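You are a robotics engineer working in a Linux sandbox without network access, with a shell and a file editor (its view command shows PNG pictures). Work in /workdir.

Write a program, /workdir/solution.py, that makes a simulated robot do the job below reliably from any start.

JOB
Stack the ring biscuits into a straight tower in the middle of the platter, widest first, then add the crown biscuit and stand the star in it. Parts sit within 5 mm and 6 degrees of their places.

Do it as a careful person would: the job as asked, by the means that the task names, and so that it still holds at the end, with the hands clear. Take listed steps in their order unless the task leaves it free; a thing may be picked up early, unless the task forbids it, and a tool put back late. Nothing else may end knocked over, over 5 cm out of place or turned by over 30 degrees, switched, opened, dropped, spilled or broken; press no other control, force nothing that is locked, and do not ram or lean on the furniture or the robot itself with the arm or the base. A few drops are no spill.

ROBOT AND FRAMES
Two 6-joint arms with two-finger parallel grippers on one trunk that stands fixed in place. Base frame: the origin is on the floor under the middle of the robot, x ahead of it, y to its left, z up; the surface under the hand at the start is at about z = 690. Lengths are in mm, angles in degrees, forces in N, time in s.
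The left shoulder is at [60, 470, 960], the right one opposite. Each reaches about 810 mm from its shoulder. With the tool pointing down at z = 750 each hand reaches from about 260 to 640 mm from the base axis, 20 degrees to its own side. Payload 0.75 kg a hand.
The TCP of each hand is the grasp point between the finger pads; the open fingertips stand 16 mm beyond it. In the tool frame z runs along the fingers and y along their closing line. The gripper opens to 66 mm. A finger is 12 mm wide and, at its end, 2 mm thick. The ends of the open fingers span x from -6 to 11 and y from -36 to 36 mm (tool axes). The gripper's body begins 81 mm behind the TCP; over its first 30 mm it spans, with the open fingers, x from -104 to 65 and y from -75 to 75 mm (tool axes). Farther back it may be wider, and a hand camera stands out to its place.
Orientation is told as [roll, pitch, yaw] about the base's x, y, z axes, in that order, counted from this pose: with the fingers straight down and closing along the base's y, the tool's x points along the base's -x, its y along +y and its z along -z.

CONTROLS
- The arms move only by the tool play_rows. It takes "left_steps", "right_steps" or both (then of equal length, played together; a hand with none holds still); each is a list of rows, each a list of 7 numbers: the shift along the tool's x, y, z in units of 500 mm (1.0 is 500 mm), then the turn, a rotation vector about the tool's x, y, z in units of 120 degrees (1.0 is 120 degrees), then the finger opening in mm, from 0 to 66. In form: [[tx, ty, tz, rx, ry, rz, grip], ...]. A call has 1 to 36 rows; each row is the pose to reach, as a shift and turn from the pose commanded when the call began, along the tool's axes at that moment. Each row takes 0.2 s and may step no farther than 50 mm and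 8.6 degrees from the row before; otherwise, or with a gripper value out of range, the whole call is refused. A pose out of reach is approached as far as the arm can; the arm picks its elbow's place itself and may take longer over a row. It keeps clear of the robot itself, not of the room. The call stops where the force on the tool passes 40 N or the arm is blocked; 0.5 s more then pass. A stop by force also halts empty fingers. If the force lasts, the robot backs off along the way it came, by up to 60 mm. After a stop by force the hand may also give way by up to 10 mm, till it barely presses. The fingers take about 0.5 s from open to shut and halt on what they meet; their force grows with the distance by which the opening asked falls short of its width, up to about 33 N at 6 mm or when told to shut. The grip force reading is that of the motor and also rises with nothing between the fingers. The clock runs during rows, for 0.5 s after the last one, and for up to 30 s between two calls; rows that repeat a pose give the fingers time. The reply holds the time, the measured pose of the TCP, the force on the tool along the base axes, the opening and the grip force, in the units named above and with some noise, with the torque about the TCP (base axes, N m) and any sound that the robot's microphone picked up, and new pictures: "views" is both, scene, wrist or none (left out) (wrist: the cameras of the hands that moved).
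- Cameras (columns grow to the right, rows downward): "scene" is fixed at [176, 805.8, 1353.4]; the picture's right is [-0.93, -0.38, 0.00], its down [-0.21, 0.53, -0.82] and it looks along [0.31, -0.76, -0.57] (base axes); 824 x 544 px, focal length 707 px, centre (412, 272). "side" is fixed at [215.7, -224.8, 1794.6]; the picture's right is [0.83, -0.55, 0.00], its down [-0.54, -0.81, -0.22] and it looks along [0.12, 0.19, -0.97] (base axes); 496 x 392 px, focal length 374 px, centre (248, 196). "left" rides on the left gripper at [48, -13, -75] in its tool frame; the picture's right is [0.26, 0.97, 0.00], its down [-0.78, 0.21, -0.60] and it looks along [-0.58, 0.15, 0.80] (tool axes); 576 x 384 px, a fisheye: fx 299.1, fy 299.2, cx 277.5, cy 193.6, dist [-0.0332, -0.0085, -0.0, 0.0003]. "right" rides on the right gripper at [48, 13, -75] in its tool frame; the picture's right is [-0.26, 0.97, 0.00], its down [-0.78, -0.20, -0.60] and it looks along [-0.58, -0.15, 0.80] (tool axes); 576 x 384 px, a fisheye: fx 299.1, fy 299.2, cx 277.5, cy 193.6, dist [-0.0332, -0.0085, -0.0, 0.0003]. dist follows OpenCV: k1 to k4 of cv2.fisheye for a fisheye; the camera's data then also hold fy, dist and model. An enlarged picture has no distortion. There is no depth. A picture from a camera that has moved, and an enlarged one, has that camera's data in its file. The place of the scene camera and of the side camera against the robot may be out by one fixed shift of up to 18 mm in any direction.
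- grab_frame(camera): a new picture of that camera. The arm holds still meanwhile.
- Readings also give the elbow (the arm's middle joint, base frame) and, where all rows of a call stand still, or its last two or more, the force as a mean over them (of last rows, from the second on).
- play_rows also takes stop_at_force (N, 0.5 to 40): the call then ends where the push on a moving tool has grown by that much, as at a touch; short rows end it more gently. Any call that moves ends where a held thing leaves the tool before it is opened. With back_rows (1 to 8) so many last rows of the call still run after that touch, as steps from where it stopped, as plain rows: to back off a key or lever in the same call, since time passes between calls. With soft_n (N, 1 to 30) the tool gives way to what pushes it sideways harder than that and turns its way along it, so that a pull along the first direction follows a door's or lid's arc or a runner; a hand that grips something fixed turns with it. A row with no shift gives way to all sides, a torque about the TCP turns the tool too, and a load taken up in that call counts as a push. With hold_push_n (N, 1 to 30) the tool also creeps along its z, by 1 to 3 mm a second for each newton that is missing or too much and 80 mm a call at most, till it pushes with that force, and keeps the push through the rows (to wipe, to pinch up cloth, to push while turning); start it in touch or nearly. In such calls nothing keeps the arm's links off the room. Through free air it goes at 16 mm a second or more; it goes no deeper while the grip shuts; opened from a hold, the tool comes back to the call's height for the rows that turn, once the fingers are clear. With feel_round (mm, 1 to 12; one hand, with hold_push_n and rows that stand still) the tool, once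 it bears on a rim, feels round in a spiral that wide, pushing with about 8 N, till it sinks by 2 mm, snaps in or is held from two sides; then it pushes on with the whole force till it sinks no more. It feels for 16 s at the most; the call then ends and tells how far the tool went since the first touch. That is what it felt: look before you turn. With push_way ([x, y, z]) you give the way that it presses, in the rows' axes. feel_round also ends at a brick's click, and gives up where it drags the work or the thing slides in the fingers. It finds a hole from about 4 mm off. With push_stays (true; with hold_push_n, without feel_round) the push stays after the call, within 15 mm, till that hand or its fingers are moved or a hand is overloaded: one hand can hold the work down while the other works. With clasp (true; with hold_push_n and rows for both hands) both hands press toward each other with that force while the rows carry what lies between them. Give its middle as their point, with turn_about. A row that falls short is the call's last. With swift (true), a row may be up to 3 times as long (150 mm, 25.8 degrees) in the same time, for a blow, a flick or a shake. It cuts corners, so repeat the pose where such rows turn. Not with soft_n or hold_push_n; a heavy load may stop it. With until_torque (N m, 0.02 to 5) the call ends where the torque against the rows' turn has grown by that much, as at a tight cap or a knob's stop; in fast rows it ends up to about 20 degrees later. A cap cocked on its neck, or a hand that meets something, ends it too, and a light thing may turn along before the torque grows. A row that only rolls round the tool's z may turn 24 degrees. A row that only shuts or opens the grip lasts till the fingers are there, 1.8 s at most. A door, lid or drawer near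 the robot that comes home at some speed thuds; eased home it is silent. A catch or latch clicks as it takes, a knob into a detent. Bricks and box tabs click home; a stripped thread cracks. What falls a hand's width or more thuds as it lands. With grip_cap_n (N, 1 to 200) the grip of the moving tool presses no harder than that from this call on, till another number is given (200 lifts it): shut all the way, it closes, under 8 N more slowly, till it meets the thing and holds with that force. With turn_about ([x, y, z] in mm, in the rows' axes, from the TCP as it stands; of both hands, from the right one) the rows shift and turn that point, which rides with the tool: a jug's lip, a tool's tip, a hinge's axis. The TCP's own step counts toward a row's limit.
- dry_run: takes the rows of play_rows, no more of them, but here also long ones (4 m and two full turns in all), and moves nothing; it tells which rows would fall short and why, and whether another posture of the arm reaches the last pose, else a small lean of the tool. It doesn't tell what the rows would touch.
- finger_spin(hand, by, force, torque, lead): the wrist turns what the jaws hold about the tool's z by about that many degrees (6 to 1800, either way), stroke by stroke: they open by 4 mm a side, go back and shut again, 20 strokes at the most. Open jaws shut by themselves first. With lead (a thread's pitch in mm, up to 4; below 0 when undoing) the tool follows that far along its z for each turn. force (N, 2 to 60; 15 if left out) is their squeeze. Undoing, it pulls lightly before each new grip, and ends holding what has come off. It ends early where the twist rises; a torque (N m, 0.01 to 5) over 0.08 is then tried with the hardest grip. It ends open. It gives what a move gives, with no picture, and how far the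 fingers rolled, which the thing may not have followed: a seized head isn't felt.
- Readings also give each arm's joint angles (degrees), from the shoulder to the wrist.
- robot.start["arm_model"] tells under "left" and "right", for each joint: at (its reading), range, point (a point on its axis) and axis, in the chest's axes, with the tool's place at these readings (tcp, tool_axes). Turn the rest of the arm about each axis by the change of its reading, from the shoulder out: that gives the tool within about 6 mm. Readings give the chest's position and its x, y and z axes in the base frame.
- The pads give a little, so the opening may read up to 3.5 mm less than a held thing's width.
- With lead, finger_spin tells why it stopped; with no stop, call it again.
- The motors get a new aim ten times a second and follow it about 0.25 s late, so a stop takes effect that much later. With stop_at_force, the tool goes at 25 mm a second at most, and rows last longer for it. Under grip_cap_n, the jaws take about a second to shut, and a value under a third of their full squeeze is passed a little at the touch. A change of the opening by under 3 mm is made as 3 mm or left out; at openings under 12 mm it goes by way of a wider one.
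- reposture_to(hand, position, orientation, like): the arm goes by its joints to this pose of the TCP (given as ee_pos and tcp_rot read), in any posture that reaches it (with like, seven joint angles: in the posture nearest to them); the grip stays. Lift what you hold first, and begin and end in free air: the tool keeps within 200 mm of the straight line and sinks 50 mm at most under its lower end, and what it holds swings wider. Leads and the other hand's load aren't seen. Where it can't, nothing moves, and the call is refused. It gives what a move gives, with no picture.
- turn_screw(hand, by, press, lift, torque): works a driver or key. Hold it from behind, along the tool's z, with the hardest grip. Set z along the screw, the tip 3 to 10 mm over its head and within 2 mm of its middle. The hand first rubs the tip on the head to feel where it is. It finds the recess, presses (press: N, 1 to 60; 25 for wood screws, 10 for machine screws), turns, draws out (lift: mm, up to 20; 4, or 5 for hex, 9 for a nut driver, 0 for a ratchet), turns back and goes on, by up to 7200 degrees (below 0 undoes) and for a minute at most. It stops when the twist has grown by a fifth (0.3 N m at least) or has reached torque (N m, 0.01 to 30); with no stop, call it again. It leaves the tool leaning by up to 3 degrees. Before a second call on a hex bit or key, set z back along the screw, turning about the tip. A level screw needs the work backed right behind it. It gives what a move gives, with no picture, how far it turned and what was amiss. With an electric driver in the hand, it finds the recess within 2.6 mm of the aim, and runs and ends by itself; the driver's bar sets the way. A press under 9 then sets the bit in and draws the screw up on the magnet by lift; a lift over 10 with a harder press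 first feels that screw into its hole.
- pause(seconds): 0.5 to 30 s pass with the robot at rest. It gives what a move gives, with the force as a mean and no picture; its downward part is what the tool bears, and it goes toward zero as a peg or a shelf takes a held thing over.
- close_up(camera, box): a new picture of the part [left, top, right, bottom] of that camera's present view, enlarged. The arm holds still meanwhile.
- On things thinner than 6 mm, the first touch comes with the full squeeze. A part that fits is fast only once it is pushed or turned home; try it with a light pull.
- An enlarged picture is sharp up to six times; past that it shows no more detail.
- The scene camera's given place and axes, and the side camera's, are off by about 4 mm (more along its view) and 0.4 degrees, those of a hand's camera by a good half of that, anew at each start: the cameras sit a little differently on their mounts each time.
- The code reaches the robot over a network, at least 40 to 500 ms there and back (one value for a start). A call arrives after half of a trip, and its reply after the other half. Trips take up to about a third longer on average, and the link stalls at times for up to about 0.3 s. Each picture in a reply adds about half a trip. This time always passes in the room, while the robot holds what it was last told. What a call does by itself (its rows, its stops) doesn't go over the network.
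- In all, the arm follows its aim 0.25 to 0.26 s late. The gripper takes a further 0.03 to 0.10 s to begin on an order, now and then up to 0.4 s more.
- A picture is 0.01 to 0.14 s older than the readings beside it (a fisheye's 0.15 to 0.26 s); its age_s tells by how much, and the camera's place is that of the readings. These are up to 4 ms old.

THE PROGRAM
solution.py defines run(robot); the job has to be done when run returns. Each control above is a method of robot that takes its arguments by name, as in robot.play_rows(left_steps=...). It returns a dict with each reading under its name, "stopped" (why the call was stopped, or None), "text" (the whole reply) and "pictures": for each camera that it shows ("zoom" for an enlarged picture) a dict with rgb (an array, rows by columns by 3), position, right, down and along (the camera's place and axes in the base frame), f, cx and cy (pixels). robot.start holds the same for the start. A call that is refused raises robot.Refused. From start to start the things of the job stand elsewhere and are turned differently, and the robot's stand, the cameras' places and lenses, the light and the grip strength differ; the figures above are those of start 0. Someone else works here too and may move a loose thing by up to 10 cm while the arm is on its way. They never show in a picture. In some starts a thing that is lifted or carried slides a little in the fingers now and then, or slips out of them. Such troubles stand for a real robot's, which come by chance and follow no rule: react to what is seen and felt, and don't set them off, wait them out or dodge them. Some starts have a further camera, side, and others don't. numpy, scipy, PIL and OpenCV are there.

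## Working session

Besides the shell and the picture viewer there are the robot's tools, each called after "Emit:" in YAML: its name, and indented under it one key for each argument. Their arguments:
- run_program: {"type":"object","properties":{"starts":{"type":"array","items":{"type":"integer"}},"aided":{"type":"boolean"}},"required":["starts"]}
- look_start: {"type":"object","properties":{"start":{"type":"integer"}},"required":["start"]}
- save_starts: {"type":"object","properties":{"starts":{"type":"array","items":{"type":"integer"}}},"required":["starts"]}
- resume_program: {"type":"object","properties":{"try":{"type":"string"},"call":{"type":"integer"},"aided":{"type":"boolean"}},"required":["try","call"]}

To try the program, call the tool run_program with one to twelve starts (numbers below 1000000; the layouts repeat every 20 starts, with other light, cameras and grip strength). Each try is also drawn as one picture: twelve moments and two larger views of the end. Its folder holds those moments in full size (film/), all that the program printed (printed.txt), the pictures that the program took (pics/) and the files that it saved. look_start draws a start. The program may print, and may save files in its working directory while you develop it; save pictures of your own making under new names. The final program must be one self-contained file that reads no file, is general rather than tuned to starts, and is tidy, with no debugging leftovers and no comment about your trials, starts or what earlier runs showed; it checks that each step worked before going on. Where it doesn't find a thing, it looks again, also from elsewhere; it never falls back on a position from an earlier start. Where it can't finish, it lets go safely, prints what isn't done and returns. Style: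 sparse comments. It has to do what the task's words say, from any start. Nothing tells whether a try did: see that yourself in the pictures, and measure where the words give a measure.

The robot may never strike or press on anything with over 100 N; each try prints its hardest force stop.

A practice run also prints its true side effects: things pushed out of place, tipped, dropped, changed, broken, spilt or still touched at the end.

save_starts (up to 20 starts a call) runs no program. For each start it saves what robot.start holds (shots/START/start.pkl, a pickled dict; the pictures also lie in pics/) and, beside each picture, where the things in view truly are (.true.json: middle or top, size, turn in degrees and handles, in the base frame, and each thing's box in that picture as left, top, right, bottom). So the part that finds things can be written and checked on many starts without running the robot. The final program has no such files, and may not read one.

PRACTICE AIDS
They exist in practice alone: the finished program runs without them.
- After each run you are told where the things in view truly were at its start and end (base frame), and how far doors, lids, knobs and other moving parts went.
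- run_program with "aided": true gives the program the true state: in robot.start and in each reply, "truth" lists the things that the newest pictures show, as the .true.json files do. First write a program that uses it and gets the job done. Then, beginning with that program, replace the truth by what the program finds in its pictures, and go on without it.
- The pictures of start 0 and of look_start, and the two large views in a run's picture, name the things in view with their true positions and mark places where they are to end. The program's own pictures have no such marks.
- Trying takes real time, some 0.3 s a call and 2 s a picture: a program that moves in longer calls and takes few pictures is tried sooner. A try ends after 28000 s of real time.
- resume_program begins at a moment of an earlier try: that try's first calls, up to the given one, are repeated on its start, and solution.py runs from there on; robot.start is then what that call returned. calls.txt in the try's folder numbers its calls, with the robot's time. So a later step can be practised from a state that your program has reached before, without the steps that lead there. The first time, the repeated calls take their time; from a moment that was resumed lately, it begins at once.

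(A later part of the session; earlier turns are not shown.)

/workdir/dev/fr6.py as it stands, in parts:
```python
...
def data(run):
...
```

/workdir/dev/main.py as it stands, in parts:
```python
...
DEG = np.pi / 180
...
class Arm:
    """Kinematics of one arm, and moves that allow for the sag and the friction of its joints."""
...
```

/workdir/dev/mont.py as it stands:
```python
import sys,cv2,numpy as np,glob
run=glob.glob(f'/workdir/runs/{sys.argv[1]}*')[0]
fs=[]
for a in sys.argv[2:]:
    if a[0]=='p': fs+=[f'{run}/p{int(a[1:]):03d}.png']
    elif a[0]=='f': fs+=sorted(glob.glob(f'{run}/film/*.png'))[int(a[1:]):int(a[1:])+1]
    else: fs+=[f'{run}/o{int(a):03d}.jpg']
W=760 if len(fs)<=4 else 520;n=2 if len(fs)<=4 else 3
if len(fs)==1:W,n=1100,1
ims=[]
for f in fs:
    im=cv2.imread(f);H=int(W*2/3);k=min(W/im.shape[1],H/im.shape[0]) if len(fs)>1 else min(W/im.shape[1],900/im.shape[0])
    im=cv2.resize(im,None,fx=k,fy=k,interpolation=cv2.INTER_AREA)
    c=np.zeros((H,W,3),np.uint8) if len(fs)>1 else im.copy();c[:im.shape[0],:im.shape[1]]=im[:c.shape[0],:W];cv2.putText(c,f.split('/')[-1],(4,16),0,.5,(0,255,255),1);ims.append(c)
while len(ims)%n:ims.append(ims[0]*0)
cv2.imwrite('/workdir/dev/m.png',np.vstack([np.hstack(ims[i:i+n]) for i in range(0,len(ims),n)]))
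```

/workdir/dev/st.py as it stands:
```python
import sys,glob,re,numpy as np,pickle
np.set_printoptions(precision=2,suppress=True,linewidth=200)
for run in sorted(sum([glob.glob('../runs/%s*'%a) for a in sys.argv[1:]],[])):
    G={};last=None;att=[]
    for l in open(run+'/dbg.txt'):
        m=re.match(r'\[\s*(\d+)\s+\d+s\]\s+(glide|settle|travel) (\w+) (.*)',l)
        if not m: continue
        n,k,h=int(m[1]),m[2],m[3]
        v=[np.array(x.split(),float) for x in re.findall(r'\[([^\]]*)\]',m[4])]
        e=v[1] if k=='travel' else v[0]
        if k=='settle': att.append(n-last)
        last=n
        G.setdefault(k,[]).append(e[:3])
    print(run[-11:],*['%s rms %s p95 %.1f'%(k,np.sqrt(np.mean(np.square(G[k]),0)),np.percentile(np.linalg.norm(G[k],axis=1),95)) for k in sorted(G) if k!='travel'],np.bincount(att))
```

```bash
cd /workdir; awk '/PLAN ring 10/{f=1} /PLACED ring 10/{f=0} f' runs/020_start56/dbg.txt | grep -v "travel" | cut -c1-180 | head -50; echo; awk '/PLACED star/{f=1} /INSPECTED/{f=0} f' runs/020_start72/dbg.txt | cut -c1-200 | head -50
```

```text
[214   418s] PLAN ring 10 8.1 right lean 45 aside -22 open 27 spin -80 to [560.8  43.2 837.5]
[217   429s]   look right cam [ 0.2 -0.1  0.  -0.  -0.   0. ] + [] - [] [] 
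[217   429s]   watch ring 10 [117.   98.4  61.1] [ 402.4 -266.7  708.3] [ 0.2 -0.2] true ([399.0, -270.0, 708.0], 0, -90.0)
[218   432s]   glide right [ 0.4  1.8  0.3  0.3 -0.4  0.1] [-2.4 -2.8  2.3]
[219   432s]   look right cam [ 0.1 -0.3 -0.3  0.1 -0.   0. ] + [] - [] [('ring 10', array([0. , 1.2, 0. ]))] 
[219   432s]   watch ring 10 [130.   85.8 100. ] [ 402.5 -265.5  708.4] [ 0.2 -0.2] true ([399.0, -270.0, 708.0], 0, -90.0)
[219   432s]   settle right [ 0.5  0.3 -0.1  0.4 -0.4  0.1] [-2.4 -2.8  2.3]
[220   434s]   glide right [ 0.1  1.1  0.5  0.4 -0.   0.1] [-2.7 -3.9  3.2]
[220   434s]   settle right [ 0.1  1.1  0.5  0.4 -0.   0.1] [-2.7 -3.9  3.2]
[221   437s]   grip right 0 14.8 9.5
[222   440s]   glide right [-1.2 -1.5 -0.4 -0.1  0.3  0. ] [ 0.3  1.2 -3.9]
[223   440s]   look right cam [ 0.1 -0.1  0.1 -0.  -0.   0. ] + [] - [] [('ring 10', array([ 1.9, -0.2,  0.1]))] 
[223   440s]   watch ring 10 [29.  69.4 38.9] [ 400.8 -265.8  741.5] [2.4 3.5] true ([398.0, -267.0, 743.0], 0, -80.0)
[225   446s]   glide right [ 1.3  1.4  0.5  0.2 -0.   0.1] [-2.4 -2.3  2.3]
[226   448s]   grip right 26 25.6 0.0
[227   450s]   glide right [ 0.6  0.7 -0.   0.2 -0.1  0.1] [ 3.2  3.5 -3.8]
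[227   450s] TROUBLE ring 10 was not held as planned
[228   453s]   glide right [ 0.2 -0.4  0.1 -0.1  0.3  0.3] [ 1.2  2.9 -3.7]
[231   460s]   look right cam [-0.1 -0.2  0.4 -0.  -0.   0. ] + ['ring 10'] - [] [] 
[231   460s] PLAN ring 10 8.1 right lean 45 aside -22 open 27 spin -80 to [560.8  43.2 837.5]
[233   466s]   look right cam [ 0.1 -0.3  0.1 -0.  -0.  -0. ] + [] - [] [('ring 10', array([ 0.4,  1.2, -0. ]))] 
[233   466s]   watch ring 10 [114.5  97.1  61.1] [ 404.3 -260.4  708.5] [ 0.1 -0. ] true ([401.0, -264.0, 708.0], 0, -80.0)
[234   469s]   glide right [ 0.9  1.   1.1  0.2 -0.1  0.1] [-3.2 -4.1  1.9]
[235   469s]   look right cam [ 0.  -0.1 -0.1  0.   0.  -0. ] + [] - [] [('ring 10', array([0.1, 1.2, 0. ]))] 
[235   469s]   watch ring 10 [133.4  88.   94.4] [ 404.4 -259.2  708.5] [ 0.1 -0. ] true ([401.0, -264.0, 708.0], 0, -80.0)
[235   469s]   settle right [ 0.8 -0.3  1.   0.2 -0.1  0.1] [-3.2 -4.1  1.9]
[236   472s]   glide right [ 0.9  1.1  1.3  0.2 -0.2  0.1] [-1.9 -4.4  2.2]
[237   473s]   settle right [ 0.6  0.1  0.5  0.2 -0.3  0.3] [ 2.5  3.2 -0.6]
[238   475s]   grip right 0 15.8 9.7
[239   479s]   glide right [-0.5 -0.5 -0.7  0.1  0.  -0.1] [ 2.8  3.5 -3.9]
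[240   479s]   look right cam [-0.1 -0.  -0.  -0.   0.  -0. ] + [] - [] [('ring 10', array([1.4, 0. , 0.1]))] 
[240   479s]   watch ring 10 [28.5 67.  33.3] [ 403.6 -258.8  741.7] [1.5 2.6] true ([401.0, -260.0, 743.0], 0, -73.0)
[242   484s]   glide right [ 0.3  0.3 -0.1  0.2 -0.   0.1] [-2.3 -3.   2.4]
[243   486s]   grip right 26 26.6 0.2
[244   489s]   glide right [-0.5 -0.5  0.6  0.2 -0.1 -0. ] [ 3.9  4.1 -4.6]
[244   489s] TROUBLE ring 10 was not held as planned
[245   491s]   glide right [-0.3  0.2 -0.   0.1  0.  -0. ] [ 2.5  4.1 -3. ]
[248   498s]   look right cam [-0.2 -0.1  0.2  0.  -0.   0. ] + ['ring 10'] - [] [] 
[248   498s] PLAN ring 10 8.1 right lean 45 aside -22 open 27 spin -80 to [560.8  43.2 837.5]
[250   505s]   look right cam [-0.  -0.2  0.1  0.  -0.  -0. ] + [] - [] [('ring 10', array([ 0.4,  1. , -0. ]))] 
[250   505s]   watch ring 10 [115.5  98.6  61.1] [ 406.2 -256.3  708.5] [ 0.1 -0. ] true ([402.0, -259.0, 708.0], 0, -73.0)
[251   508s]   glide right [ 1.9  2.4 -0.4  0.3 -0.1  0.1] [-3.1 -3.6  1.3]
[252   508s]   look right cam [ 0.  -0.1 -0.1  0.  -0.  -0. ] + [] - [] [('ring 10', array([-0.2,  1.4,  0. ]))] 
[252   508s]   watch ring 10 [130.   91.6 100. ] [ 406.  -255.   708.5] [ 0.1 -0. ] true ([402.0, -259.0, 708.0], 0, -73.0)
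[252   508s]   settle right [ 2.1  0.9 -0.5  0.3 -0.1  0.1] [-3.1 -3.6  1.3]
[253   510s]   glide right [ 1.5  1.6  1.1  0.4 -0.3  0.1] [ 0.1 -0.3  1.9]
[254   511s]   settle right [-0.   0.1  0.5  0.5 -0.3  0.2] [ 3.4  3.8 -3.7]
[255   514s]   grip right 0 15.8 9.7
[256   517s]   glide right [-0.6 -0.6 -0.2  0.1 -0.1 -0.2] [ 3.1  3.8 -3.6]
[257   517s]   look right cam [ 0. -0.  0.  0. -0.  0.] + [] - [] [('ring 10', array([ 1.3,  0.1, -0.2]))] 

[388   699s] PLACED star
[388   699s]     star known [559.8  91.7 890.2] tilt 1.0 ('true', [561.0, 89.0, 878.0], 0, [846.0, 909.0])
[389   705s]   travel right [ 350. -450.  980.] [-0.6  0.3  1.1 -0.2 -0.1  0.2]
[390   709s]   travel left [559.7  98.2 957.8] [ 1.3  0.8 -0.3 -0.1 -0.   0.3]
[391   709s]   look left cam [-0.4  0.1 -0.1 -0.   0.   0.1] + [] - [] [] 
[392   711s]   glide left [ 0.3  1.   0.3  0.1 -0.1  0.1] [1.2 1.  2.5]
[393   711s]   look left cam [-0.  -0.1  0.1 -0.  -0.   0. ] + [] - [] [] 
[393   711s]   settle left [ 0.3  1.1  0.4  0.1 -0.1  0.1] [1.2 1.  2.5]
[394   715s]   glide left [ 0.8  0.6  0.3  0.1 -0.   0.1] [0.3 0.8 1.7]
[400   722s]   settle left [ 1.5 -0.2  2.4  0.1 -0.7  0.6] [ 9.3 -4.3 -0.8]
[400   722s] TROUBLE the fingers did not get round star
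[401   724s]   glide left [ 1.3  0.2  1.3  0.1 -0.1  0.4] [ 3.8 -1.5 -2.7]
[403   727s]   travel left [560.   98.2 957.9] [ 0.4 -0.1  0.7  0.  -0.2 -0.1]
[404   727s]   look left cam [-0.   0.1 -0.  -0.   0.   0. ] + [] - [] [] 
[405   729s]   glide left [ 1.1 -0.  -0.2  0.1 -0.1 -0.1] [0.6 0.4 1.9]
[406   729s]   look left cam [-0.1 -0.   0.   0.   0.  -0. ] + [] - [] [] 
[406   729s]   settle left [ 1.1  0.  -0.2  0.1 -0.1 -0.1] [0.6 0.4 1.9]
[407   733s]   glide left [ 0.2  0.  -0.3 -0.  -0.1 -0.1] [ 0.6 -0.8  2. ]
[407   733s]   settle left [ 0.2  0.  -0.3 -0.  -0.1 -0.1] [ 0.6 -0.8  2. ]
[408   737s]   grip left 0 6.7 20.8
[409   738s]   grip left 18 17.7 0.1
[410   742s]   glide left [ 0.6 -0.7 -0.  -0.   0.2  0. ] [ 0.8 -0.6 -2.1]
[411   746s]   travel left [512.5  99.1 964.7] [ 1.6  0.3 -0.1 -0.1 -0.2  0.2]
[412   746s]   look left cam [ 0.3  0.9  0.2 -0.1  0.1 -0.1] + [] - [] [] 
[413   746s]   look left cam [-0.   0.2 -0.1 -0.   0.   0. ] + [] - [] [] 
[413   746s]   peer left [80.5 67.8 83.3] rel [ 0.1 -0.5 24.6] [-1.7  1.1] yaw 90 true [([561.0, 89.0, 878.0], 0, -89.0), ([560.0, 89.0, 865.0], 0, -69.0)]
[414   750s]   travel left [531.7 130.  964.6] [-0.1 -1.1  0.6 -0.  -0.1 -0. ]
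[415   750s]   look left cam [-0.2 -0.1 -0.1  0.  -0.2  0. ] + [] - [] [] 
[416   750s]   look left cam [-0.2  0.1 -0.2  0.   0.  -0. ] + [] - [] [] 
[416   750s]   peer left [70.5 76.  83.3] rel [ 0.3 -0.4 24.3] [-1.1  0.8] yaw 90 true [([561.0, 89.0, 878.0], 0, -89.0), ([560.0, 89.0, 865.0], 0, -69.0)]
[417   753s]   travel left [489.4 190.7 929.3] [ 0.4 -1.   0.7  0.1 -0.2 -0.3]
[418   753s]   look left cam [ 0.  -0.2  0.4 -0.1 -0.  -0. ] + [] - [] [] 
[419   757s]   travel left [437.8  81.  929.3] [ 0.7  0.4 -0.4 -0.2  0.  -0. ]
[420   757s]   look left cam [-0.1  0.1  0.3 -0.1  0.  -0. ] + [] - [] [('crown', array([ 0.4, -1. , -0.2]))] 
[421   762s]   travel left [350. 450. 980.] [ 0.2 -1.8  0.5 -0.1 -0.   0. ]
[422   767s]   travel right [431.4  33.2 904.7] [-0.7  0.6 -0.   0.1 -0.  -0.2]
[423   767s]   look right cam [-0.3 -0.1  0.1 -0.1 -0.   0. ] + [] - [] [] 
[424   770s]   travel right [477.4 -22.7 904.7] [-1.   0.9  0.5 -0.  -0.   0.1]
[425   770s]   look right cam [-0.1 -0.1  0.1  0.   0.   0. ] + [] - [] [] 
```

```bash
cd /workdir; python dev/mont.py 020_start56 217 219 223 257
```

```text
(no output)
```

View /workdir/dev/m.png

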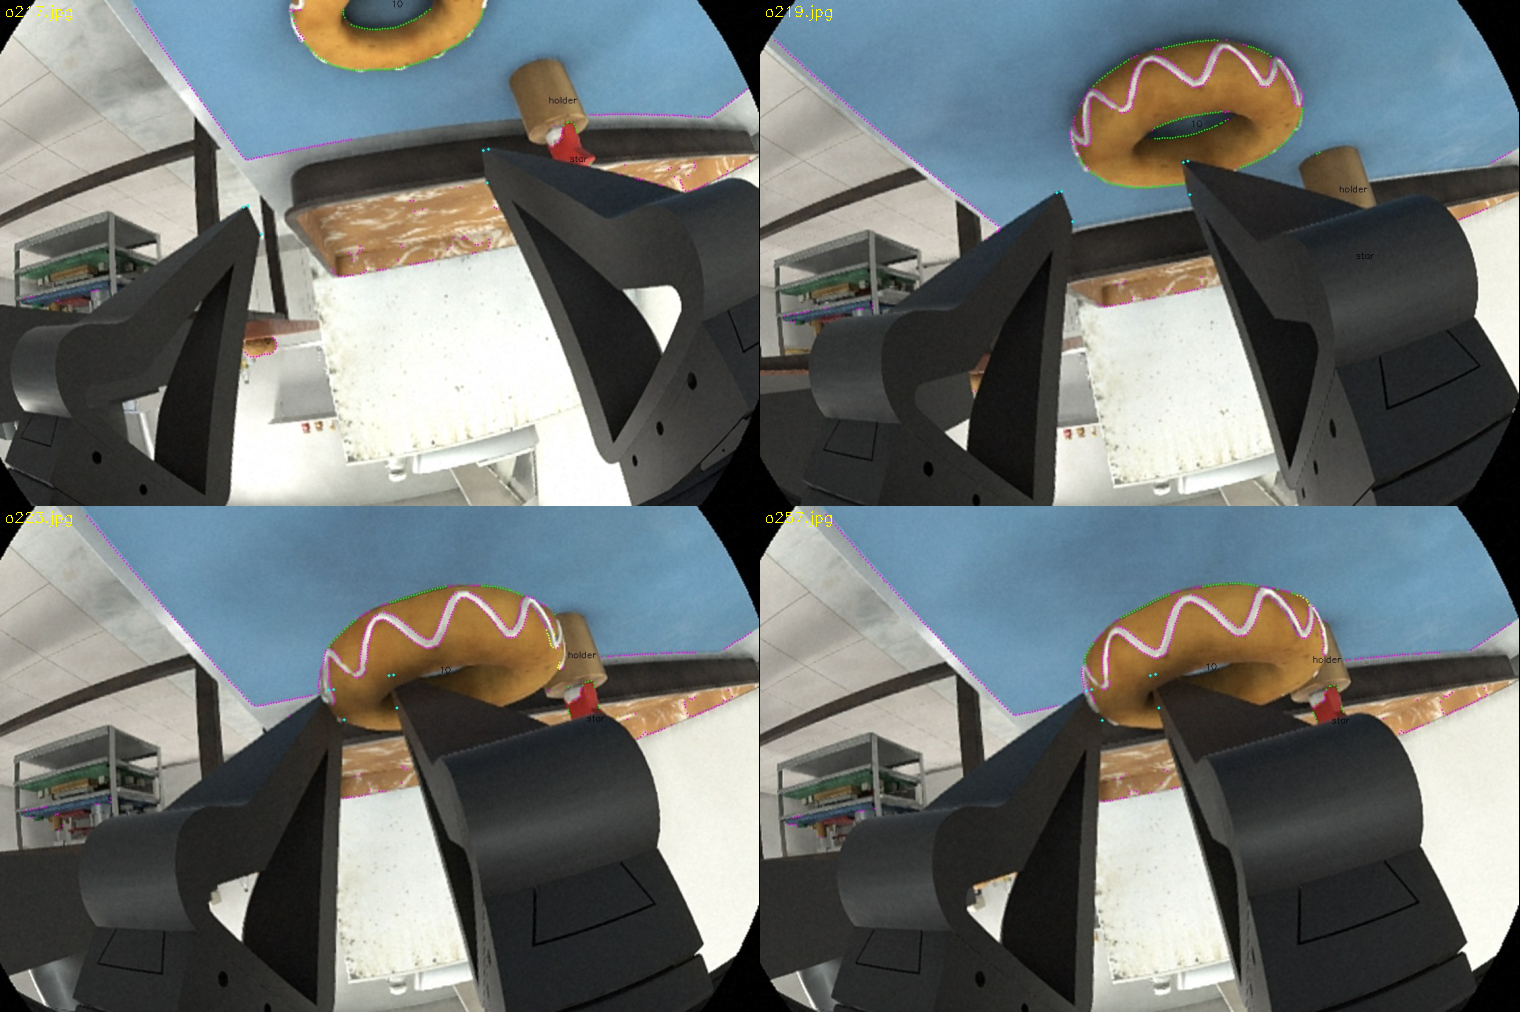

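```bash
cd /workdir; awk '/PLACED ring 2/{f++} /TROUBLE the fingers/{print; exit} f==1' runs/020_start48/dbg.txt | cut -c1-180 | tail -32; grep -h "foot_top\|known" runs/020_*/dbg.txt | grep "true" | grep -E "ring (4|6|7|8|9|11) known|crown known" | grep -o "\(ring [0-9]*\|crown\) known.*" | sed 's/known.*, \[/ /' | sort | uniq -c | sort -k3,3n -k4 | awk '$1>1' | head -50
```

```text
[129   209s] PLACED ring 2
[129   209s]     ring 2 known [547.   -9.2 733.5] tilt 0.2 ('true', [554.0, -8.0, 733.0], 0, [727.0, 740.0])
[129   209s] PLAN ring 2 2.1 right lean 35 aside 55 open 30 spin 30 to [552.4 -11.2 733.5]
[130   212s]   travel right [500.7  21.1 805.6] [-3.9  2.5 -1.1  0.2  0.2  0.6]
[131   212s]   look right cam [ 0.2 -0.2  0.4 -0.1 -0.   0. ] + [] - [] [] 
[131   212s]   watch ring 2 [188.5  96.7  72.2] [546.7  -8.8 733.5] [0.1 0.1] true ([554.0, -8.0, 733.0], 0, -108.0)
[132   214s]   glide right [-2.7  0.5 -3.5  0.2  0.2  0.1] [-4.2 -4.6  2.2]
[133   214s]   look right cam [-0.4  0.1 -0.2 -0.   0.  -0. ] + [] - [] [] 
[133   214s]   watch ring 2 [141.3  92.5  66.7] [546.9  -8.6 733.5] [0.1 0.2] true ([554.0, -8.0, 733.0], 0, -108.0)
[139   220s]   settle right [-4.8  1.2 -3.7  0.1  2.8  1.4] [-6.5 -5.   2. ]
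[140   222s]   glide right [-3.3  1.2 -1.7  0.  -0.1  0.4] [1.2 1.  2.2]
[146   228s]   settle right [-3.9  1.3 -2.2  0.1  2.   1.7] [ 2.6  4.5 -3.7]
[146   228s] TROUBLE the fingers did not get round ring 2
      5 ring 4  702.0, 715.0])
      4 ring 4  736.0, 750.0])
     10 ring 4  753.0, 766.0])
      5 ring 6  702.0, 715.0])
      2 ring 6  734.0, 748.0])
     10 ring 6  779.0, 792.0])
      5 ring 7  702.0, 715.0])
      2 ring 7  737.0, 750.0])
      5 ring 7  791.0, 804.0])
      5 ring 7  792.0, 805.0])
      5 ring 8  702.0, 715.0])
      2 ring 8  736.0, 750.0])
      5 ring 8  804.0, 817.0])
      5 ring 8  805.0, 818.0])
      5 ring 9  702.0, 715.0])
      5 ring 9  817.0, 830.0])
      5 ring 9  818.0, 831.0])
      5 ring 11  702.0, 715.0])
      4 ring 11  737.0, 750.0])
      5 ring 11  843.0, 856.0])
      5 ring 11  844.0, 857.0])
      5 crown  702.0, 720.0])
      2 crown  735.0, 754.0])
     10 crown  856.0, 874.0])
```

```bash
cd /workdir/dev; awk '/PLAN ring 2/{f++} f>=1' ../runs/020_start48/dbg.txt | grep -v "  look" | cut -c1-170 | head -32; cat > fr9.py <<'EOF'
from fr6 import *
np.set_printoptions(precision=1)
run,a,b=sys.argv[1],int(sys.argv[2]),int(sys.argv[3])
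for d in data(glob.glob(f'../runs/{run}*')[0]):
    if a<=d['n']<=b and d['h']==sys.argv[4]:
        print(d['n'],'q',d['q']/DEG,'lag',(d['q']-d['Q'][-1]-Arm.SAG*d['w'])/DEG)
EOF
python fr9.py 020_start48 100 160 right
```

```text
[ 80   142s] PLAN ring 2 3.1 right lean 30 aside -55 open 30 spin 80 to [552.4 -11.2 733.5]
[ 81   148s]   travel left [350. 450. 980.] [ 1.5 -0.1  0.7 -0.1 -0.1  0.4]
[ 82   152s]   travel right [ 509.3 -225.6  780.6] [-0.   1.1 -2.6 -0.1 -0.1  0.1]
[ 83   152s]   watch ring 2 [294.   98.8  61.1] [ 456.1 -210.6  708.2] [-0.   0.1] true ([464.0, -210.0, 708.0], 0, -50.0)
[ 84   154s]   glide right [ 0.2  1.9 -2.7  0.  -0.1  0.2] [-3.8 -1.2  2.4]
[ 85   154s]   watch ring 2 [221.1  95.5  72.2] [ 456.2 -210.9  708.3] [0.  0.1] true ([464.0, -210.0, 708.0], 0, -50.0)
[ 90   160s]   settle right [-1.3  0.8 -0.9 -0.2  0.5  1.2] [-4.4 -1.   0.5]
[ 91   162s]   glide right [-0.4  0.2 -2.  -0.1  0.1 -0. ] [-0.2 -0.7  4.7]
[ 93   164s]   settle right [-0.4 -0.5 -1.  -0.4  0.5 -0. ] [-1.7 -1.4 -2.3]
[ 94   166s]   grip right 0 13.8 9.6
[ 95   169s]   glide right [-0.8 -0.  -3.4 -0.   0.   0.2] [ 5.7  2.6 -4.8]
[ 96   169s]   watch ring 2 [168.6  98.   77.8] [ 457.2 -211.5  739.5] [-0.2 -0.1] true ([465.0, -211.0, 740.0], 0, -49.0)
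[ 96   169s] PICKED ring 2
[ 96   169s]     ring 2 known [ 457.2 -211.5  739.5] tilt 0.2 ('true', [465.0, -211.0, 740.0], 0, [734.0, 747.0])
[ 97   174s]   travel right [566.7 -64.  779. ] [-3.3  1.1 -4.2 -0.4  0.6  0.7]
[ 98   174s]   watch ring 2 [191.   98.5  77.8] [548.3 -10.9 760.7] [0.7 0.5] true ([555.0, -10.0, 762.0], 1, -108.0)
[ 99   176s]   glide right [-2.8  1.2 -4.1 -0.3  0.4  0.7] [-8.6 -7.   2.7]
[100   176s]   watch ring 2 [104.9  99.5  55.6] [548.9 -10.2 740.4] [0.4 0.1] true ([555.0, -9.0, 741.0], 1, -108.0)
[101   178s]   glide right [-1.7  0.8 -2.2 -0.   0.2  0.4] [-7.8 -7.   3.3]
[107   184s]   settle right [-2.1  0.5 -2.1  0.   0.6  0.9] [-6.  -6.2  2.3]
[108   186s]   glide right [-3.1  0.6 -4.1 -0.   0.4  0.7] [ 9.2  6.2 -5.9]
[109   186s]   watch ring 2 [106.6 100.   61.1] [548.3 -11.  740.3] [-0.4 -0.2] true ([555.0, -10.0, 741.0], 0, -108.0)
[110   188s]   glide right [-2.2  0.6 -2.2 -0.1  0.2  0.3] [-8.1 -8.   2.9]
[116   194s]   settle right [-2.6  2.2 -0.  -0.2  1.2  0.7] [-7.1 -4.6 -0.5]
[117   195s]   glide right [-0.9  0.7 -2.9  0.   0.1  0.3] [ 8.8  7.7 -4.8]
[118   195s]   watch ring 2 [139.4 100.   61.1] [550.9 -10.5 741.7] [-0.2 -0.3] true ([557.0, -9.0, 743.0], 0, -108.0)
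[119   197s]   glide right [-2.   0.3 -2.3  0.1  0.5  0.1] [-8.8 -8.3  2.8]
[125   203s]   settle right [-2.9  2.8 -2.   0.3  1.3  1.5] [ 5.4  6.3 -4.1]
[126   204s]   grip right 25 24.6 0.1
[127   207s]   glide right [-1.4  0.5 -3.2  0.2  0.2  0.3] [ 7.8  6.  -3.8]
[128   209s]   travel right [492.2 -41.2 800.3] [-2.1  0.6 -0.2  0.1  0.3  0.2]
[129   209s]   watch ring 2 [236.5  97.4 100. ] [547.   -9.2 733.5] [ 0.2 -0. ] true ([554.0, -8.0, 733.0], 0, -108.0)
101 q [ 42.6  61.9  53.3 -19.2  37.8  32.6] lag [ 0.4 -0.8  0.7  0.3 -0.1 -0.6]
102 q [ 42.5  61.9  53.2 -18.6  38.   31.8] lag [ 0.4  0.9  0.7  0.3 -0.3 -0.1]
103 q [ 42.5  61.9  53.3 -18.6  37.8  31.8] lag [ 0.5 -0.9  1.  -0.4 -0.8  0.7]
104 q [ 42.4  61.9  53.2 -18.3  37.9  31.4] lag [ 0.4  0.   0.8 -0.1 -0.4  0.3]
105 q [ 42.4  61.9  53.2 -18.2  38.   31.3] lag [ 0.5 -0.9  0.9 -0.3 -0.5  0.6]
106 q [ 42.4  61.9  53.2 -18.2  38.   31.3] lag [ 0.5 -1.   1.1 -0.4 -0.7  0.7]
107 q [ 42.4  61.9  53.2 -18.2  38.   31.3] lag [ 0.5 -1.   1.  -0.4 -0.7  0.7]
108 q [ 42.6  60.7  53.9 -18.6  38.3  31.8] lag [-0.2  0.9  0.3  0.7 -0.8 -1. ]
110 q [ 42.5  62.3  52.1 -18.5  39.3  32.2] lag [ 0.4 -0.9  0.8  0.2 -0.4 -0.5]
111 q [ 42.5  62.4  51.9 -18.4  39.5  32.1] lag [ 0.4 -0.9  0.8 -0.3 -0.4  0.7]
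112 q [ 42.5  62.4  51.9 -18.3  39.5  32.1] lag [ 0.4 -0.9  1.  -0.3 -0.6  0.7]
113 q [ 42.5  62.4  51.6 -17.9  40.2  31.7] lag [ 0.5 -0.   0.6  0.1  0.1  0.3]
114 q [ 42.5  62.5  51.5 -17.5  40.2  31. ] lag [ 0.5 -1.1  1.2 -0.  -0.7  0.1]
115 q [ 42.5  62.7  51.2 -17.5  40.2  31. ] lag [ 0.6 -0.9  1.  -0.5 -0.7  0.9]
116 q [ 42.5  62.7  50.5 -16.9  41.1  30.5] lag [0.5 0.1 0.2 0.2 0.3 0.3]
117 q [ 42.5  61.5  52.  -18.2  40.1  31.8] lag [ 0.   1.2 -0.4  0.3 -0.1 -0.5]
119 q [ 42.5  62.7  51.1 -18.   40.5  32.2] lag [ 0.  -0.8  0.6  0.7 -0.2 -0.6]
120 q [ 42.5  62.8  51.  -18.   40.5  32.1] lag [ 0.4 -0.9  1.  -0.4 -0.6  0.6]
121 q [ 42.5  62.8  50.4 -17.6  41.4  31.8] lag [ 0.4 -0.   0.4  0.   0.2  0.4]
122 q [ 42.5  63.1  50.1 -17.2  41.4  31.1] lag [ 0.5 -0.8  0.7  0.1 -0.5 -0.1]
123 q [ 42.5  63.1  49.8 -16.7  41.7  30.3] lag [ 0.5  1.   0.4  0.2 -0.1 -0.1]
124 q [ 42.4  63.1  49.8 -16.2  41.5  29.9] lag [ 0.6  0.9  0.   0.2 -0.2  0.4]
125 q [ 42.3  63.   50.1 -15.7  41.2  29.2] lag [ 0.6  1.  -0.3  0.1 -0.   0. ]
126 q [ 42.2  63.   50.2 -15.4  41.2  28.9] lag [ 0.5  1.  -0.2  0.4 -0.  -0.3]
127 q [ 42.2  59.5  51.2 -14.3  43.6  27.6] lag [-0.   1.   0.1  0.3 -0.8 -0.1]
128 q [45.7 51.1 61.2 -3.2 47.4  2. ] lag [-0.2  0.7 -0.1  0.3 -0.2  0. ]
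130 q [48.6 54.  59.3  0.7 31.5 -4.6] lag [-0.  -0.9  0.8  0.7 -0.1 -0.5]
132 q [48.6 59.2 59.1  0.5 26.5 -4.2] lag [ 0.4 -0.8  1.   0.5 -0.4 -0.5]
134 q [48.6 59.2 58.6  1.2 27.5 -4.9] lag [ 0.5  0.1  0.7  0.4 -0.  -0. ]
135 q [48.6 59.6 58.   1.8 28.  -5.3] lag [ 0.7 -0.7  0.8  0.2 -0.5  0.4]
136 q [48.5 59.5 57.2  2.1 29.1 -5.7] lag [ 0.7  0.9  0.3 -0.3  0.1  0.7]
137 q [48.4 59.8 57.1  2.9 29.2 -6.5] lag [ 0.7 -0.7  0.5  0.2 -0.2  0.4]
138 q [48.2 59.8 57.   4.  29.6 -7.7] lag [ 0.6  0.   0.8  0.5 -0.3 -0.1]
139 q [48.  60.  56.7  4.9 30.2 -8.5] lag [ 0.6 -0.8  0.8  0.4 -0.2  0.1]
140 q [48.7 60.7 58.4  0.1 25.5 -4.4] lag [-0.  -1.   0.3  0.3 -0.5 -0.6]
141 q [48.7 60.9 58.5  1.  25.8 -5. ] lag [ 0.6 -0.8  1.   0.4 -0.4  0.2]
142 q [48.4 61.1 58.   2.  26.4 -6. ] lag [ 0.5 -0.8  1.   0.5 -0.6 -0. ]
143 q [48.4 61.1 57.4  2.1 27.1 -6.3] lag [ 0.6 -0.   0.7 -0.3 -0.4  0.5]
144 q [48.3 61.2 57.3  3.  27.3 -7.1] lag [ 0.5 -0.8  0.8  0.4 -0.3  0.1]
145 q [48.2 61.5 56.8  3.8 27.8 -7.8] lag [ 0.6 -0.7  0.7  0.4 -0.4  0.1]
146 q [48.  61.4 56.7  4.7 28.3 -9. ] lag [ 0.5  0.8  0.9  0.5 -0.4 -0.3]
147 q [48.1 57.  57.7  4.9 32.3 -9.1] lag [-0.   1.1 -0.3  1.1  0.2 -1.3]
149 q [ 46.4  52.8  61.3  11.9  32.5 -24.1] lag [ 0.4  0.9 -0.6 -0.5 -0.   0.6]
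151 q [ 46.2  57.8  61.3  14.8  27.6 -27.5] lag [ 0.3 -0.8  0.3  0.3  0.  -0.3]
153 q [ 46.2  59.5  60.8  14.6  26.7 -27.4] lag [ 0.  -0.8  0.4 -0.4  0.3  0.5]
154 q [ 46.2  59.5  60.7  14.7  26.1 -27.6] lag [ 0.1 -0.8  0.2 -0.3 -0.3  0.3]
155 q [ 46.3  55.6  61.7  13.4  29.  -26.5] lag [ 0.   1.  -0.2  0.5 -0.4 -1.1]
157 q [ 46.1  56.2  61.   11.2  29.1 -23.1] lag [ 0.3 -0.8  0.7 -0.  -0.2 -0.4]
159 q [ 46.1  58.8  60.2  11.5  27.4 -23.3] lag [-0.1 -0.7  0.4 -0.4  0.3  0.6]
```

```bash
cd /workdir/dev; awk '/PLAN ring 8/{f++} /PLAN ring 9/{exit} f>=1' ../runs/019_start36/dbg.txt | grep -v "  look" | cut -c1-170 | head -60; python st.py 018 019 020; python - <<'EOF'
import pickle
L=pickle.load(open('../runs/020_start48/log.pkl','rb'))
for n in (45,46,47,48,49):
    r=L['calls'][n-1][2]
    print(n,L['calls'][n-1][0],r.get('right_ee_pos'),r.get('right_tcp_rot'),r.get('stopped'))
EOF
```

```text
[205   390s] PLAN ring 8 1.5 left lean 25 aside -31 open 30 spin -40 to [562.4  43.7 811.5]
[206   395s]   travel left [384.8 -13.9 780.8] [ 1.1 -0.4  0.7  0.1  0.1 -0.2]
[207   395s]   watch ring 8 [265.7  93.8 100. ] [407.8   6.9 708.2] [ 0.1 -0.1] true ([404.0, 5.0, 708.0], 0, -170.0)
[208   397s]   glide left [ 1.3 -1.1 -0.4 -0.3  0.   0.1] [-4.   6.6  2.7]
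[209   397s]   watch ring 8 [192.3  91.   94.4] [407.6   7.  708.2] [ 0.1 -0.1] true ([404.0, 5.0, 708.0], 0, -170.0)
[209   397s]   settle left [ 1.6 -1.2 -0.5 -0.3  0.1  0.1] [-4.   6.6  2.7]
[210   400s]   glide left [ 0.9 -0.6  0.1 -0.3 -0.1 -0.1] [-2.   2.5  3.2]
[210   400s]   settle left [ 0.9 -0.6  0.1 -0.3 -0.1 -0.1] [-2.   2.5  3.2]
[211   402s]   grip left 0 15.8 11.0
[212   405s]   glide left [-0.   0.4 -1.9  0.2  0.3  0.3] [ 3.  -6.2 -4.7]
[213   405s]   watch ring 8 [128.9  90.9  77.8] [407.1   7.4 741.2] [-0.2  0.2] true ([404.0, 5.0, 742.0], 0, -170.0)
[213   405s] PICKED ring 8
[213   405s]     ring 8 known [407.1   7.4 741.2] tilt 0.2 ('true', [404.0, 5.0, 742.0], 0, [735.0, 749.0])
[214   410s]   travel left [533.6  32.5 855.4] [ 0.7 -0.6 -0.5  0.2  0.  -0.2]
[215   410s]   watch ring 8 [87.  88.  61.1] [563.6  43.  842.5] [ 0.2 -0.2] true ([560.0, 39.0, 844.0], 1, 170.0)
[216   412s]   glide left [ 0.   0.2 -2.3 -0.  -0.1 -0. ] [ 1.3 -1.9  1.5]
[217   412s]   watch ring 8 [58.5 85.1 50. ] [562.5  43.8 820.3] [0.  0.2] true ([558.0, 40.0, 822.0], 0, 170.0)
[218   414s]   glide left [-0.3  1.  -2.5  0.3  0.3  0.1] [-6.3  5.6  2.4]
[222   419s]   settle left [-0.8 -0.6 -0.2  0.3  0.5  0.1] [-9.5  6.8  1.1]
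[223   421s]   grip left 27 26.9 0.0
[224   424s]   glide left [ 0.2 -0.3  0.5  0.1 -0.1 -0.4] [ 2.7 -1.4 -3. ]
[225   426s]   travel left [504.3  74.4 878.6] [ 1.2 -0.3 -2.  -0.   0.1 -0.3]
[226   426s]   watch ring 8 [98.2 70.9 61.1] [559.8  44.2 811.4] [0.2 0. ] true ([558.0, 39.0, 811.0], 0, 171.0)
[226   426s] PLACED ring 8
[226   426s]     ring 8 known [559.8  44.2 811.4] tilt 0.2 ('true', [558.0, 39.0, 811.0], 0, [805.0, 818.0])
[226   426s] PLAN ring 8 1.3 left lean 30 aside -31 open 30 spin 10 to [562.4  43.7 811.5]
[227   429s]   travel left [532.7  28.9 883.9] [ 1.2 -0.2  0.1 -0.1 -0.1  0.1]
[228   429s]   watch ring 8 [105.   97.3  61.1] [560.6  44.  811.4] [0.4 0. ] true ([558.0, 39.0, 811.0], 0, 171.0)
[229   432s]   glide left [-0.5 -1.  -1.2 -0.3 -0.2 -0.3] [ 0.  -0.8  1.4]
[230   432s]   watch ring 8 [51.3 93.8 50. ] [562.   43.3 811.2] [ 0.5 -0.1] true ([558.0, 39.0, 811.0], 0, 171.0)
[230   432s]   settle left [-1.8 -0.4 -0.8 -0.4 -0.4 -0.3] [ 0.  -0.8  1.4]
[231   434s]   glide left [ 0.9 -1.8 -0.3 -0.1 -0.  -0.3] [-7.6  6.9  0.1]
[235   439s]   settle left [ 1.  -1.4 -1.3 -0.4 -0.2 -0.1] [ 7.1 -7.5 -1.9]
[236   441s]   grip left 0 13.8 11.2
[237   444s]   glide left [ 0.3 -0.5 -1.3 -0.   0.1 -0. ] [ 2.1 -1.7 -4. ]
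[238   444s]   watch ring 8 [86.4 86.3 77.8] [562.9  41.1 843.9] [0.4 0.9] true ([558.0, 37.0, 846.0], 0, 168.0)
[238   444s] PICKED ring 8
[238   444s]     ring 8 known [562.9  41.1 843.9] tilt 1.0 ('true', [558.0, 37.0, 846.0], 0, [839.0, 852.0])
[239   447s]   travel left [535.9  27.2 855.4] [ 0.6  0.4  0.8  0.  -0.  -0. ]
[240   447s]   watch ring 8 [80.5 83.1 77.8] [563.   44.  844.2] [-0.3 -0.1] true ([559.0, 40.0, 846.0], 1, 172.0)
[241   449s]   glide left [ 0.7 -0.  -0.9  0.1 -0.  -0. ] [ 1.1 -1.   1.9]
[242   449s]   watch ring 8 [52.3 86.4 50. ] [563.1  43.6 821.6] [-0.  -0.1] true ([559.0, 40.0, 823.0], 1, 172.0)
[243   451s]   glide left [ 0.8  0.4 -2.2 -0.   0.   0.3] [ 1.3 -1.2  1.7]
[245   454s]   settle left [0.2 0.3 1.6 0.6 0.2 0. ] [-5.1  5.  -0.5]
[246   456s]   grip left 25 24.7 0.1
[247   458s]   glide left [ 0.2  0.1 -1.1 -0.  -0.   0.1] [ 1.2 -2.3 -3.4]
[248   460s]   travel left [505.3  75.1 878.6] [ 0.8 -0.4 -0.4  0.1  0.1 -0. ]
[249   460s]   watch ring 8 [98.8 76.1 55.6] [559.9  44.5 811.4] [0.3 0.1] true ([558.0, 40.0, 811.0], 0, 172.0)
[249   460s] PLACED ring 8
[249   460s]     ring 8 known [559.9  44.5 811.4] tilt 0.3 ('true', [558.0, 40.0, 811.0], 0, [805.0, 818.0])
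[249   460s] PLAN ring 8 1.3 left lean 30 aside -31 open 30 spin 0 to [562.4  43.7 811.5]
[250   463s]   travel left [532.8  29.2 883.9] [ 2.  -0.  -0.6  0.1 -0.1  0.1]
[251   463s]   watch ring 8 [104.3 100.   61.1] [560.4  44.3 811.3] [0.4 0.1] true ([558.0, 40.0, 811.0], 0, 172.0)
[252   466s]   glide left [ 0.1 -0.6 -1.8 -0.   0.1 -0.1] [-0.6  1.4  1.5]
[253   466s]   watch ring 8 [50.2 97.2 44.4] [561.8  43.8 811.1] [ 0.5 -0. ] true ([558.0, 40.0, 811.0], 0, 172.0)
[253   466s]   settle left [-1.3  0.  -1.8 -0.  -0.1 -0.2] [-0.6  1.4  1.5]
[254   469s]   glide left [ 1.3 -1.1  0.2 -0.2 -0.3 -0.1] [-7.5  6.5  0.5]
[255   470s]   settle left [ 0.4 -0.8 -1.  -0.4 -0.3  0.1] [ 7.7 -7.4 -1.9]
[256   472s]   grip left 0 14.2 9.8
[257   475s]   glide left [ 0.  -0.1 -2.7  0.2  0.3 -0.1] [ 1.   0.3 -4. ]
018_start24 glide rms [0.79 0.81 1.13] p95 2.7 settle rms [0.66 0.66 0.72] p95 2.1 [20 22  4]
018_start25 glide rms [0.75 0.87 1.04] p95 2.4 settle rms [0.64 0.75 0.63] p95 2.0 [15 16  2]
018_start26 glide rms [0.81 0.77 1.23] p95 2.3 settle rms [0.59 0.53 0.72] p95 1.6 [20 20  4  1  0  1]
018_start27 glide rms [1.08 0.83 1.46] p95 2.9 settle rms [1.11 0.77 0.81] p95 2.5 [10 19  8  3  2  1]
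018_start29 glide rms [0.88 0.89 1.2 ] p95 2.7 settle rms [0.75 0.78 0.82] p95 2.1 [12 18  5  5  0  0  1]
018_start31 glide rms [1.01 0.96 1.44] p95 3.3 settle rms [0.77 0.71 0.71] p95 2.1 [18 12  9  1]
018_start36 glide rms [1.18 0.57 1.65] p95 3.3 settle rms [0.86 0.49 1.1 ] p95 1.9 [1 1 1]
018_start38 glide rms [0.84 0.78 1.16] p95 3.1 settle rms [0.76 0.62 0.76] p95 2.1 [35 28  8  1  1  1]
019_start25 glide rms [0.89 0.82 1.1 ] p95 2.9 settle rms [0.81 0.72 0.75] p95 2.3 [19 15  4  1  1]
019_start28 glide rms [0.78 0.69 2.05] p95 4.5 settle rms [0.71 0.68 0.68] p95 1.8 [19 18  4  2  1  1]
019_start36 glide rms [1.01 0.74 1.6 ] p95 3.5 settle rms [0.89 0.75 0.76] p95 2.3 [13 24  9  2  3]
019_start37 glide rms [0.88 0.72 1.29] p95 2.9 settle rms [0.73 0.66 0.53] p95 1.8 [18 17  6  1  1]
019_start38 glide rms [0.8  0.59 1.2 ] p95 2.9 settle rms [0.68 0.53 0.68] p95 1.8 [16 17  5  1  0  1]
019_start52 glide rms [0.82 0.79 1.07] p95 3.1 settle rms [0.71 0.71 0.54] p95 1.8 [23 25  5  2]
020_start43 glide rms [0.96 0.86 1.38] p95 3.3 settle rms [0.66 0.57 0.61] p95 1.6 [14 19  3  2  0  2]
020_start48 glide rms [1.06 0.76 1.57] p95 3.9 settle rms [1.24 0.95 0.97] p95 4.0 [19 17  6  1  1  0  5  1]
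020_start56 glide rms [0.91 0.93 1.43] p95 3.4 settle rms [0.72 0.79 0.8 ] p95 2.1 [13 22  7  1  1  2]
020_start58 glide rms [0.79 0.67 1.17] p95 2.5 settle rms [0.73 0.6  0.74] p95 2.0 [17 18  4  0  0  0  0  0  1]
020_start72 glide rms [1.01 0.87 1.27] p95 3.4 settle rms [0.69 0.74 0.72] p95 2.1 [17 30  7  1  0  0  1]
45 play_rows [362.7, -454.3, 981.1] [-2.8, -0.9, 1.0] None
46 grab_frame None None None
47 play_rows [362.7, -454.7, 981.1] [-2.9, -0.9, 1.0] stopped in row 4 (left hand): the held thing left the tool; the commanded pose is now the measured one
48 play_rows [362.7, -454.7, 981.1] [-2.9, -0.9, 1.0] None
49 play_rows [362.7, -454.7, 981.1] [-2.9, -0.9, 1.0] None
```

```bash
cd /workdir; python dev/mont.py 019_start36 226 228
```

```text
(no output)
```

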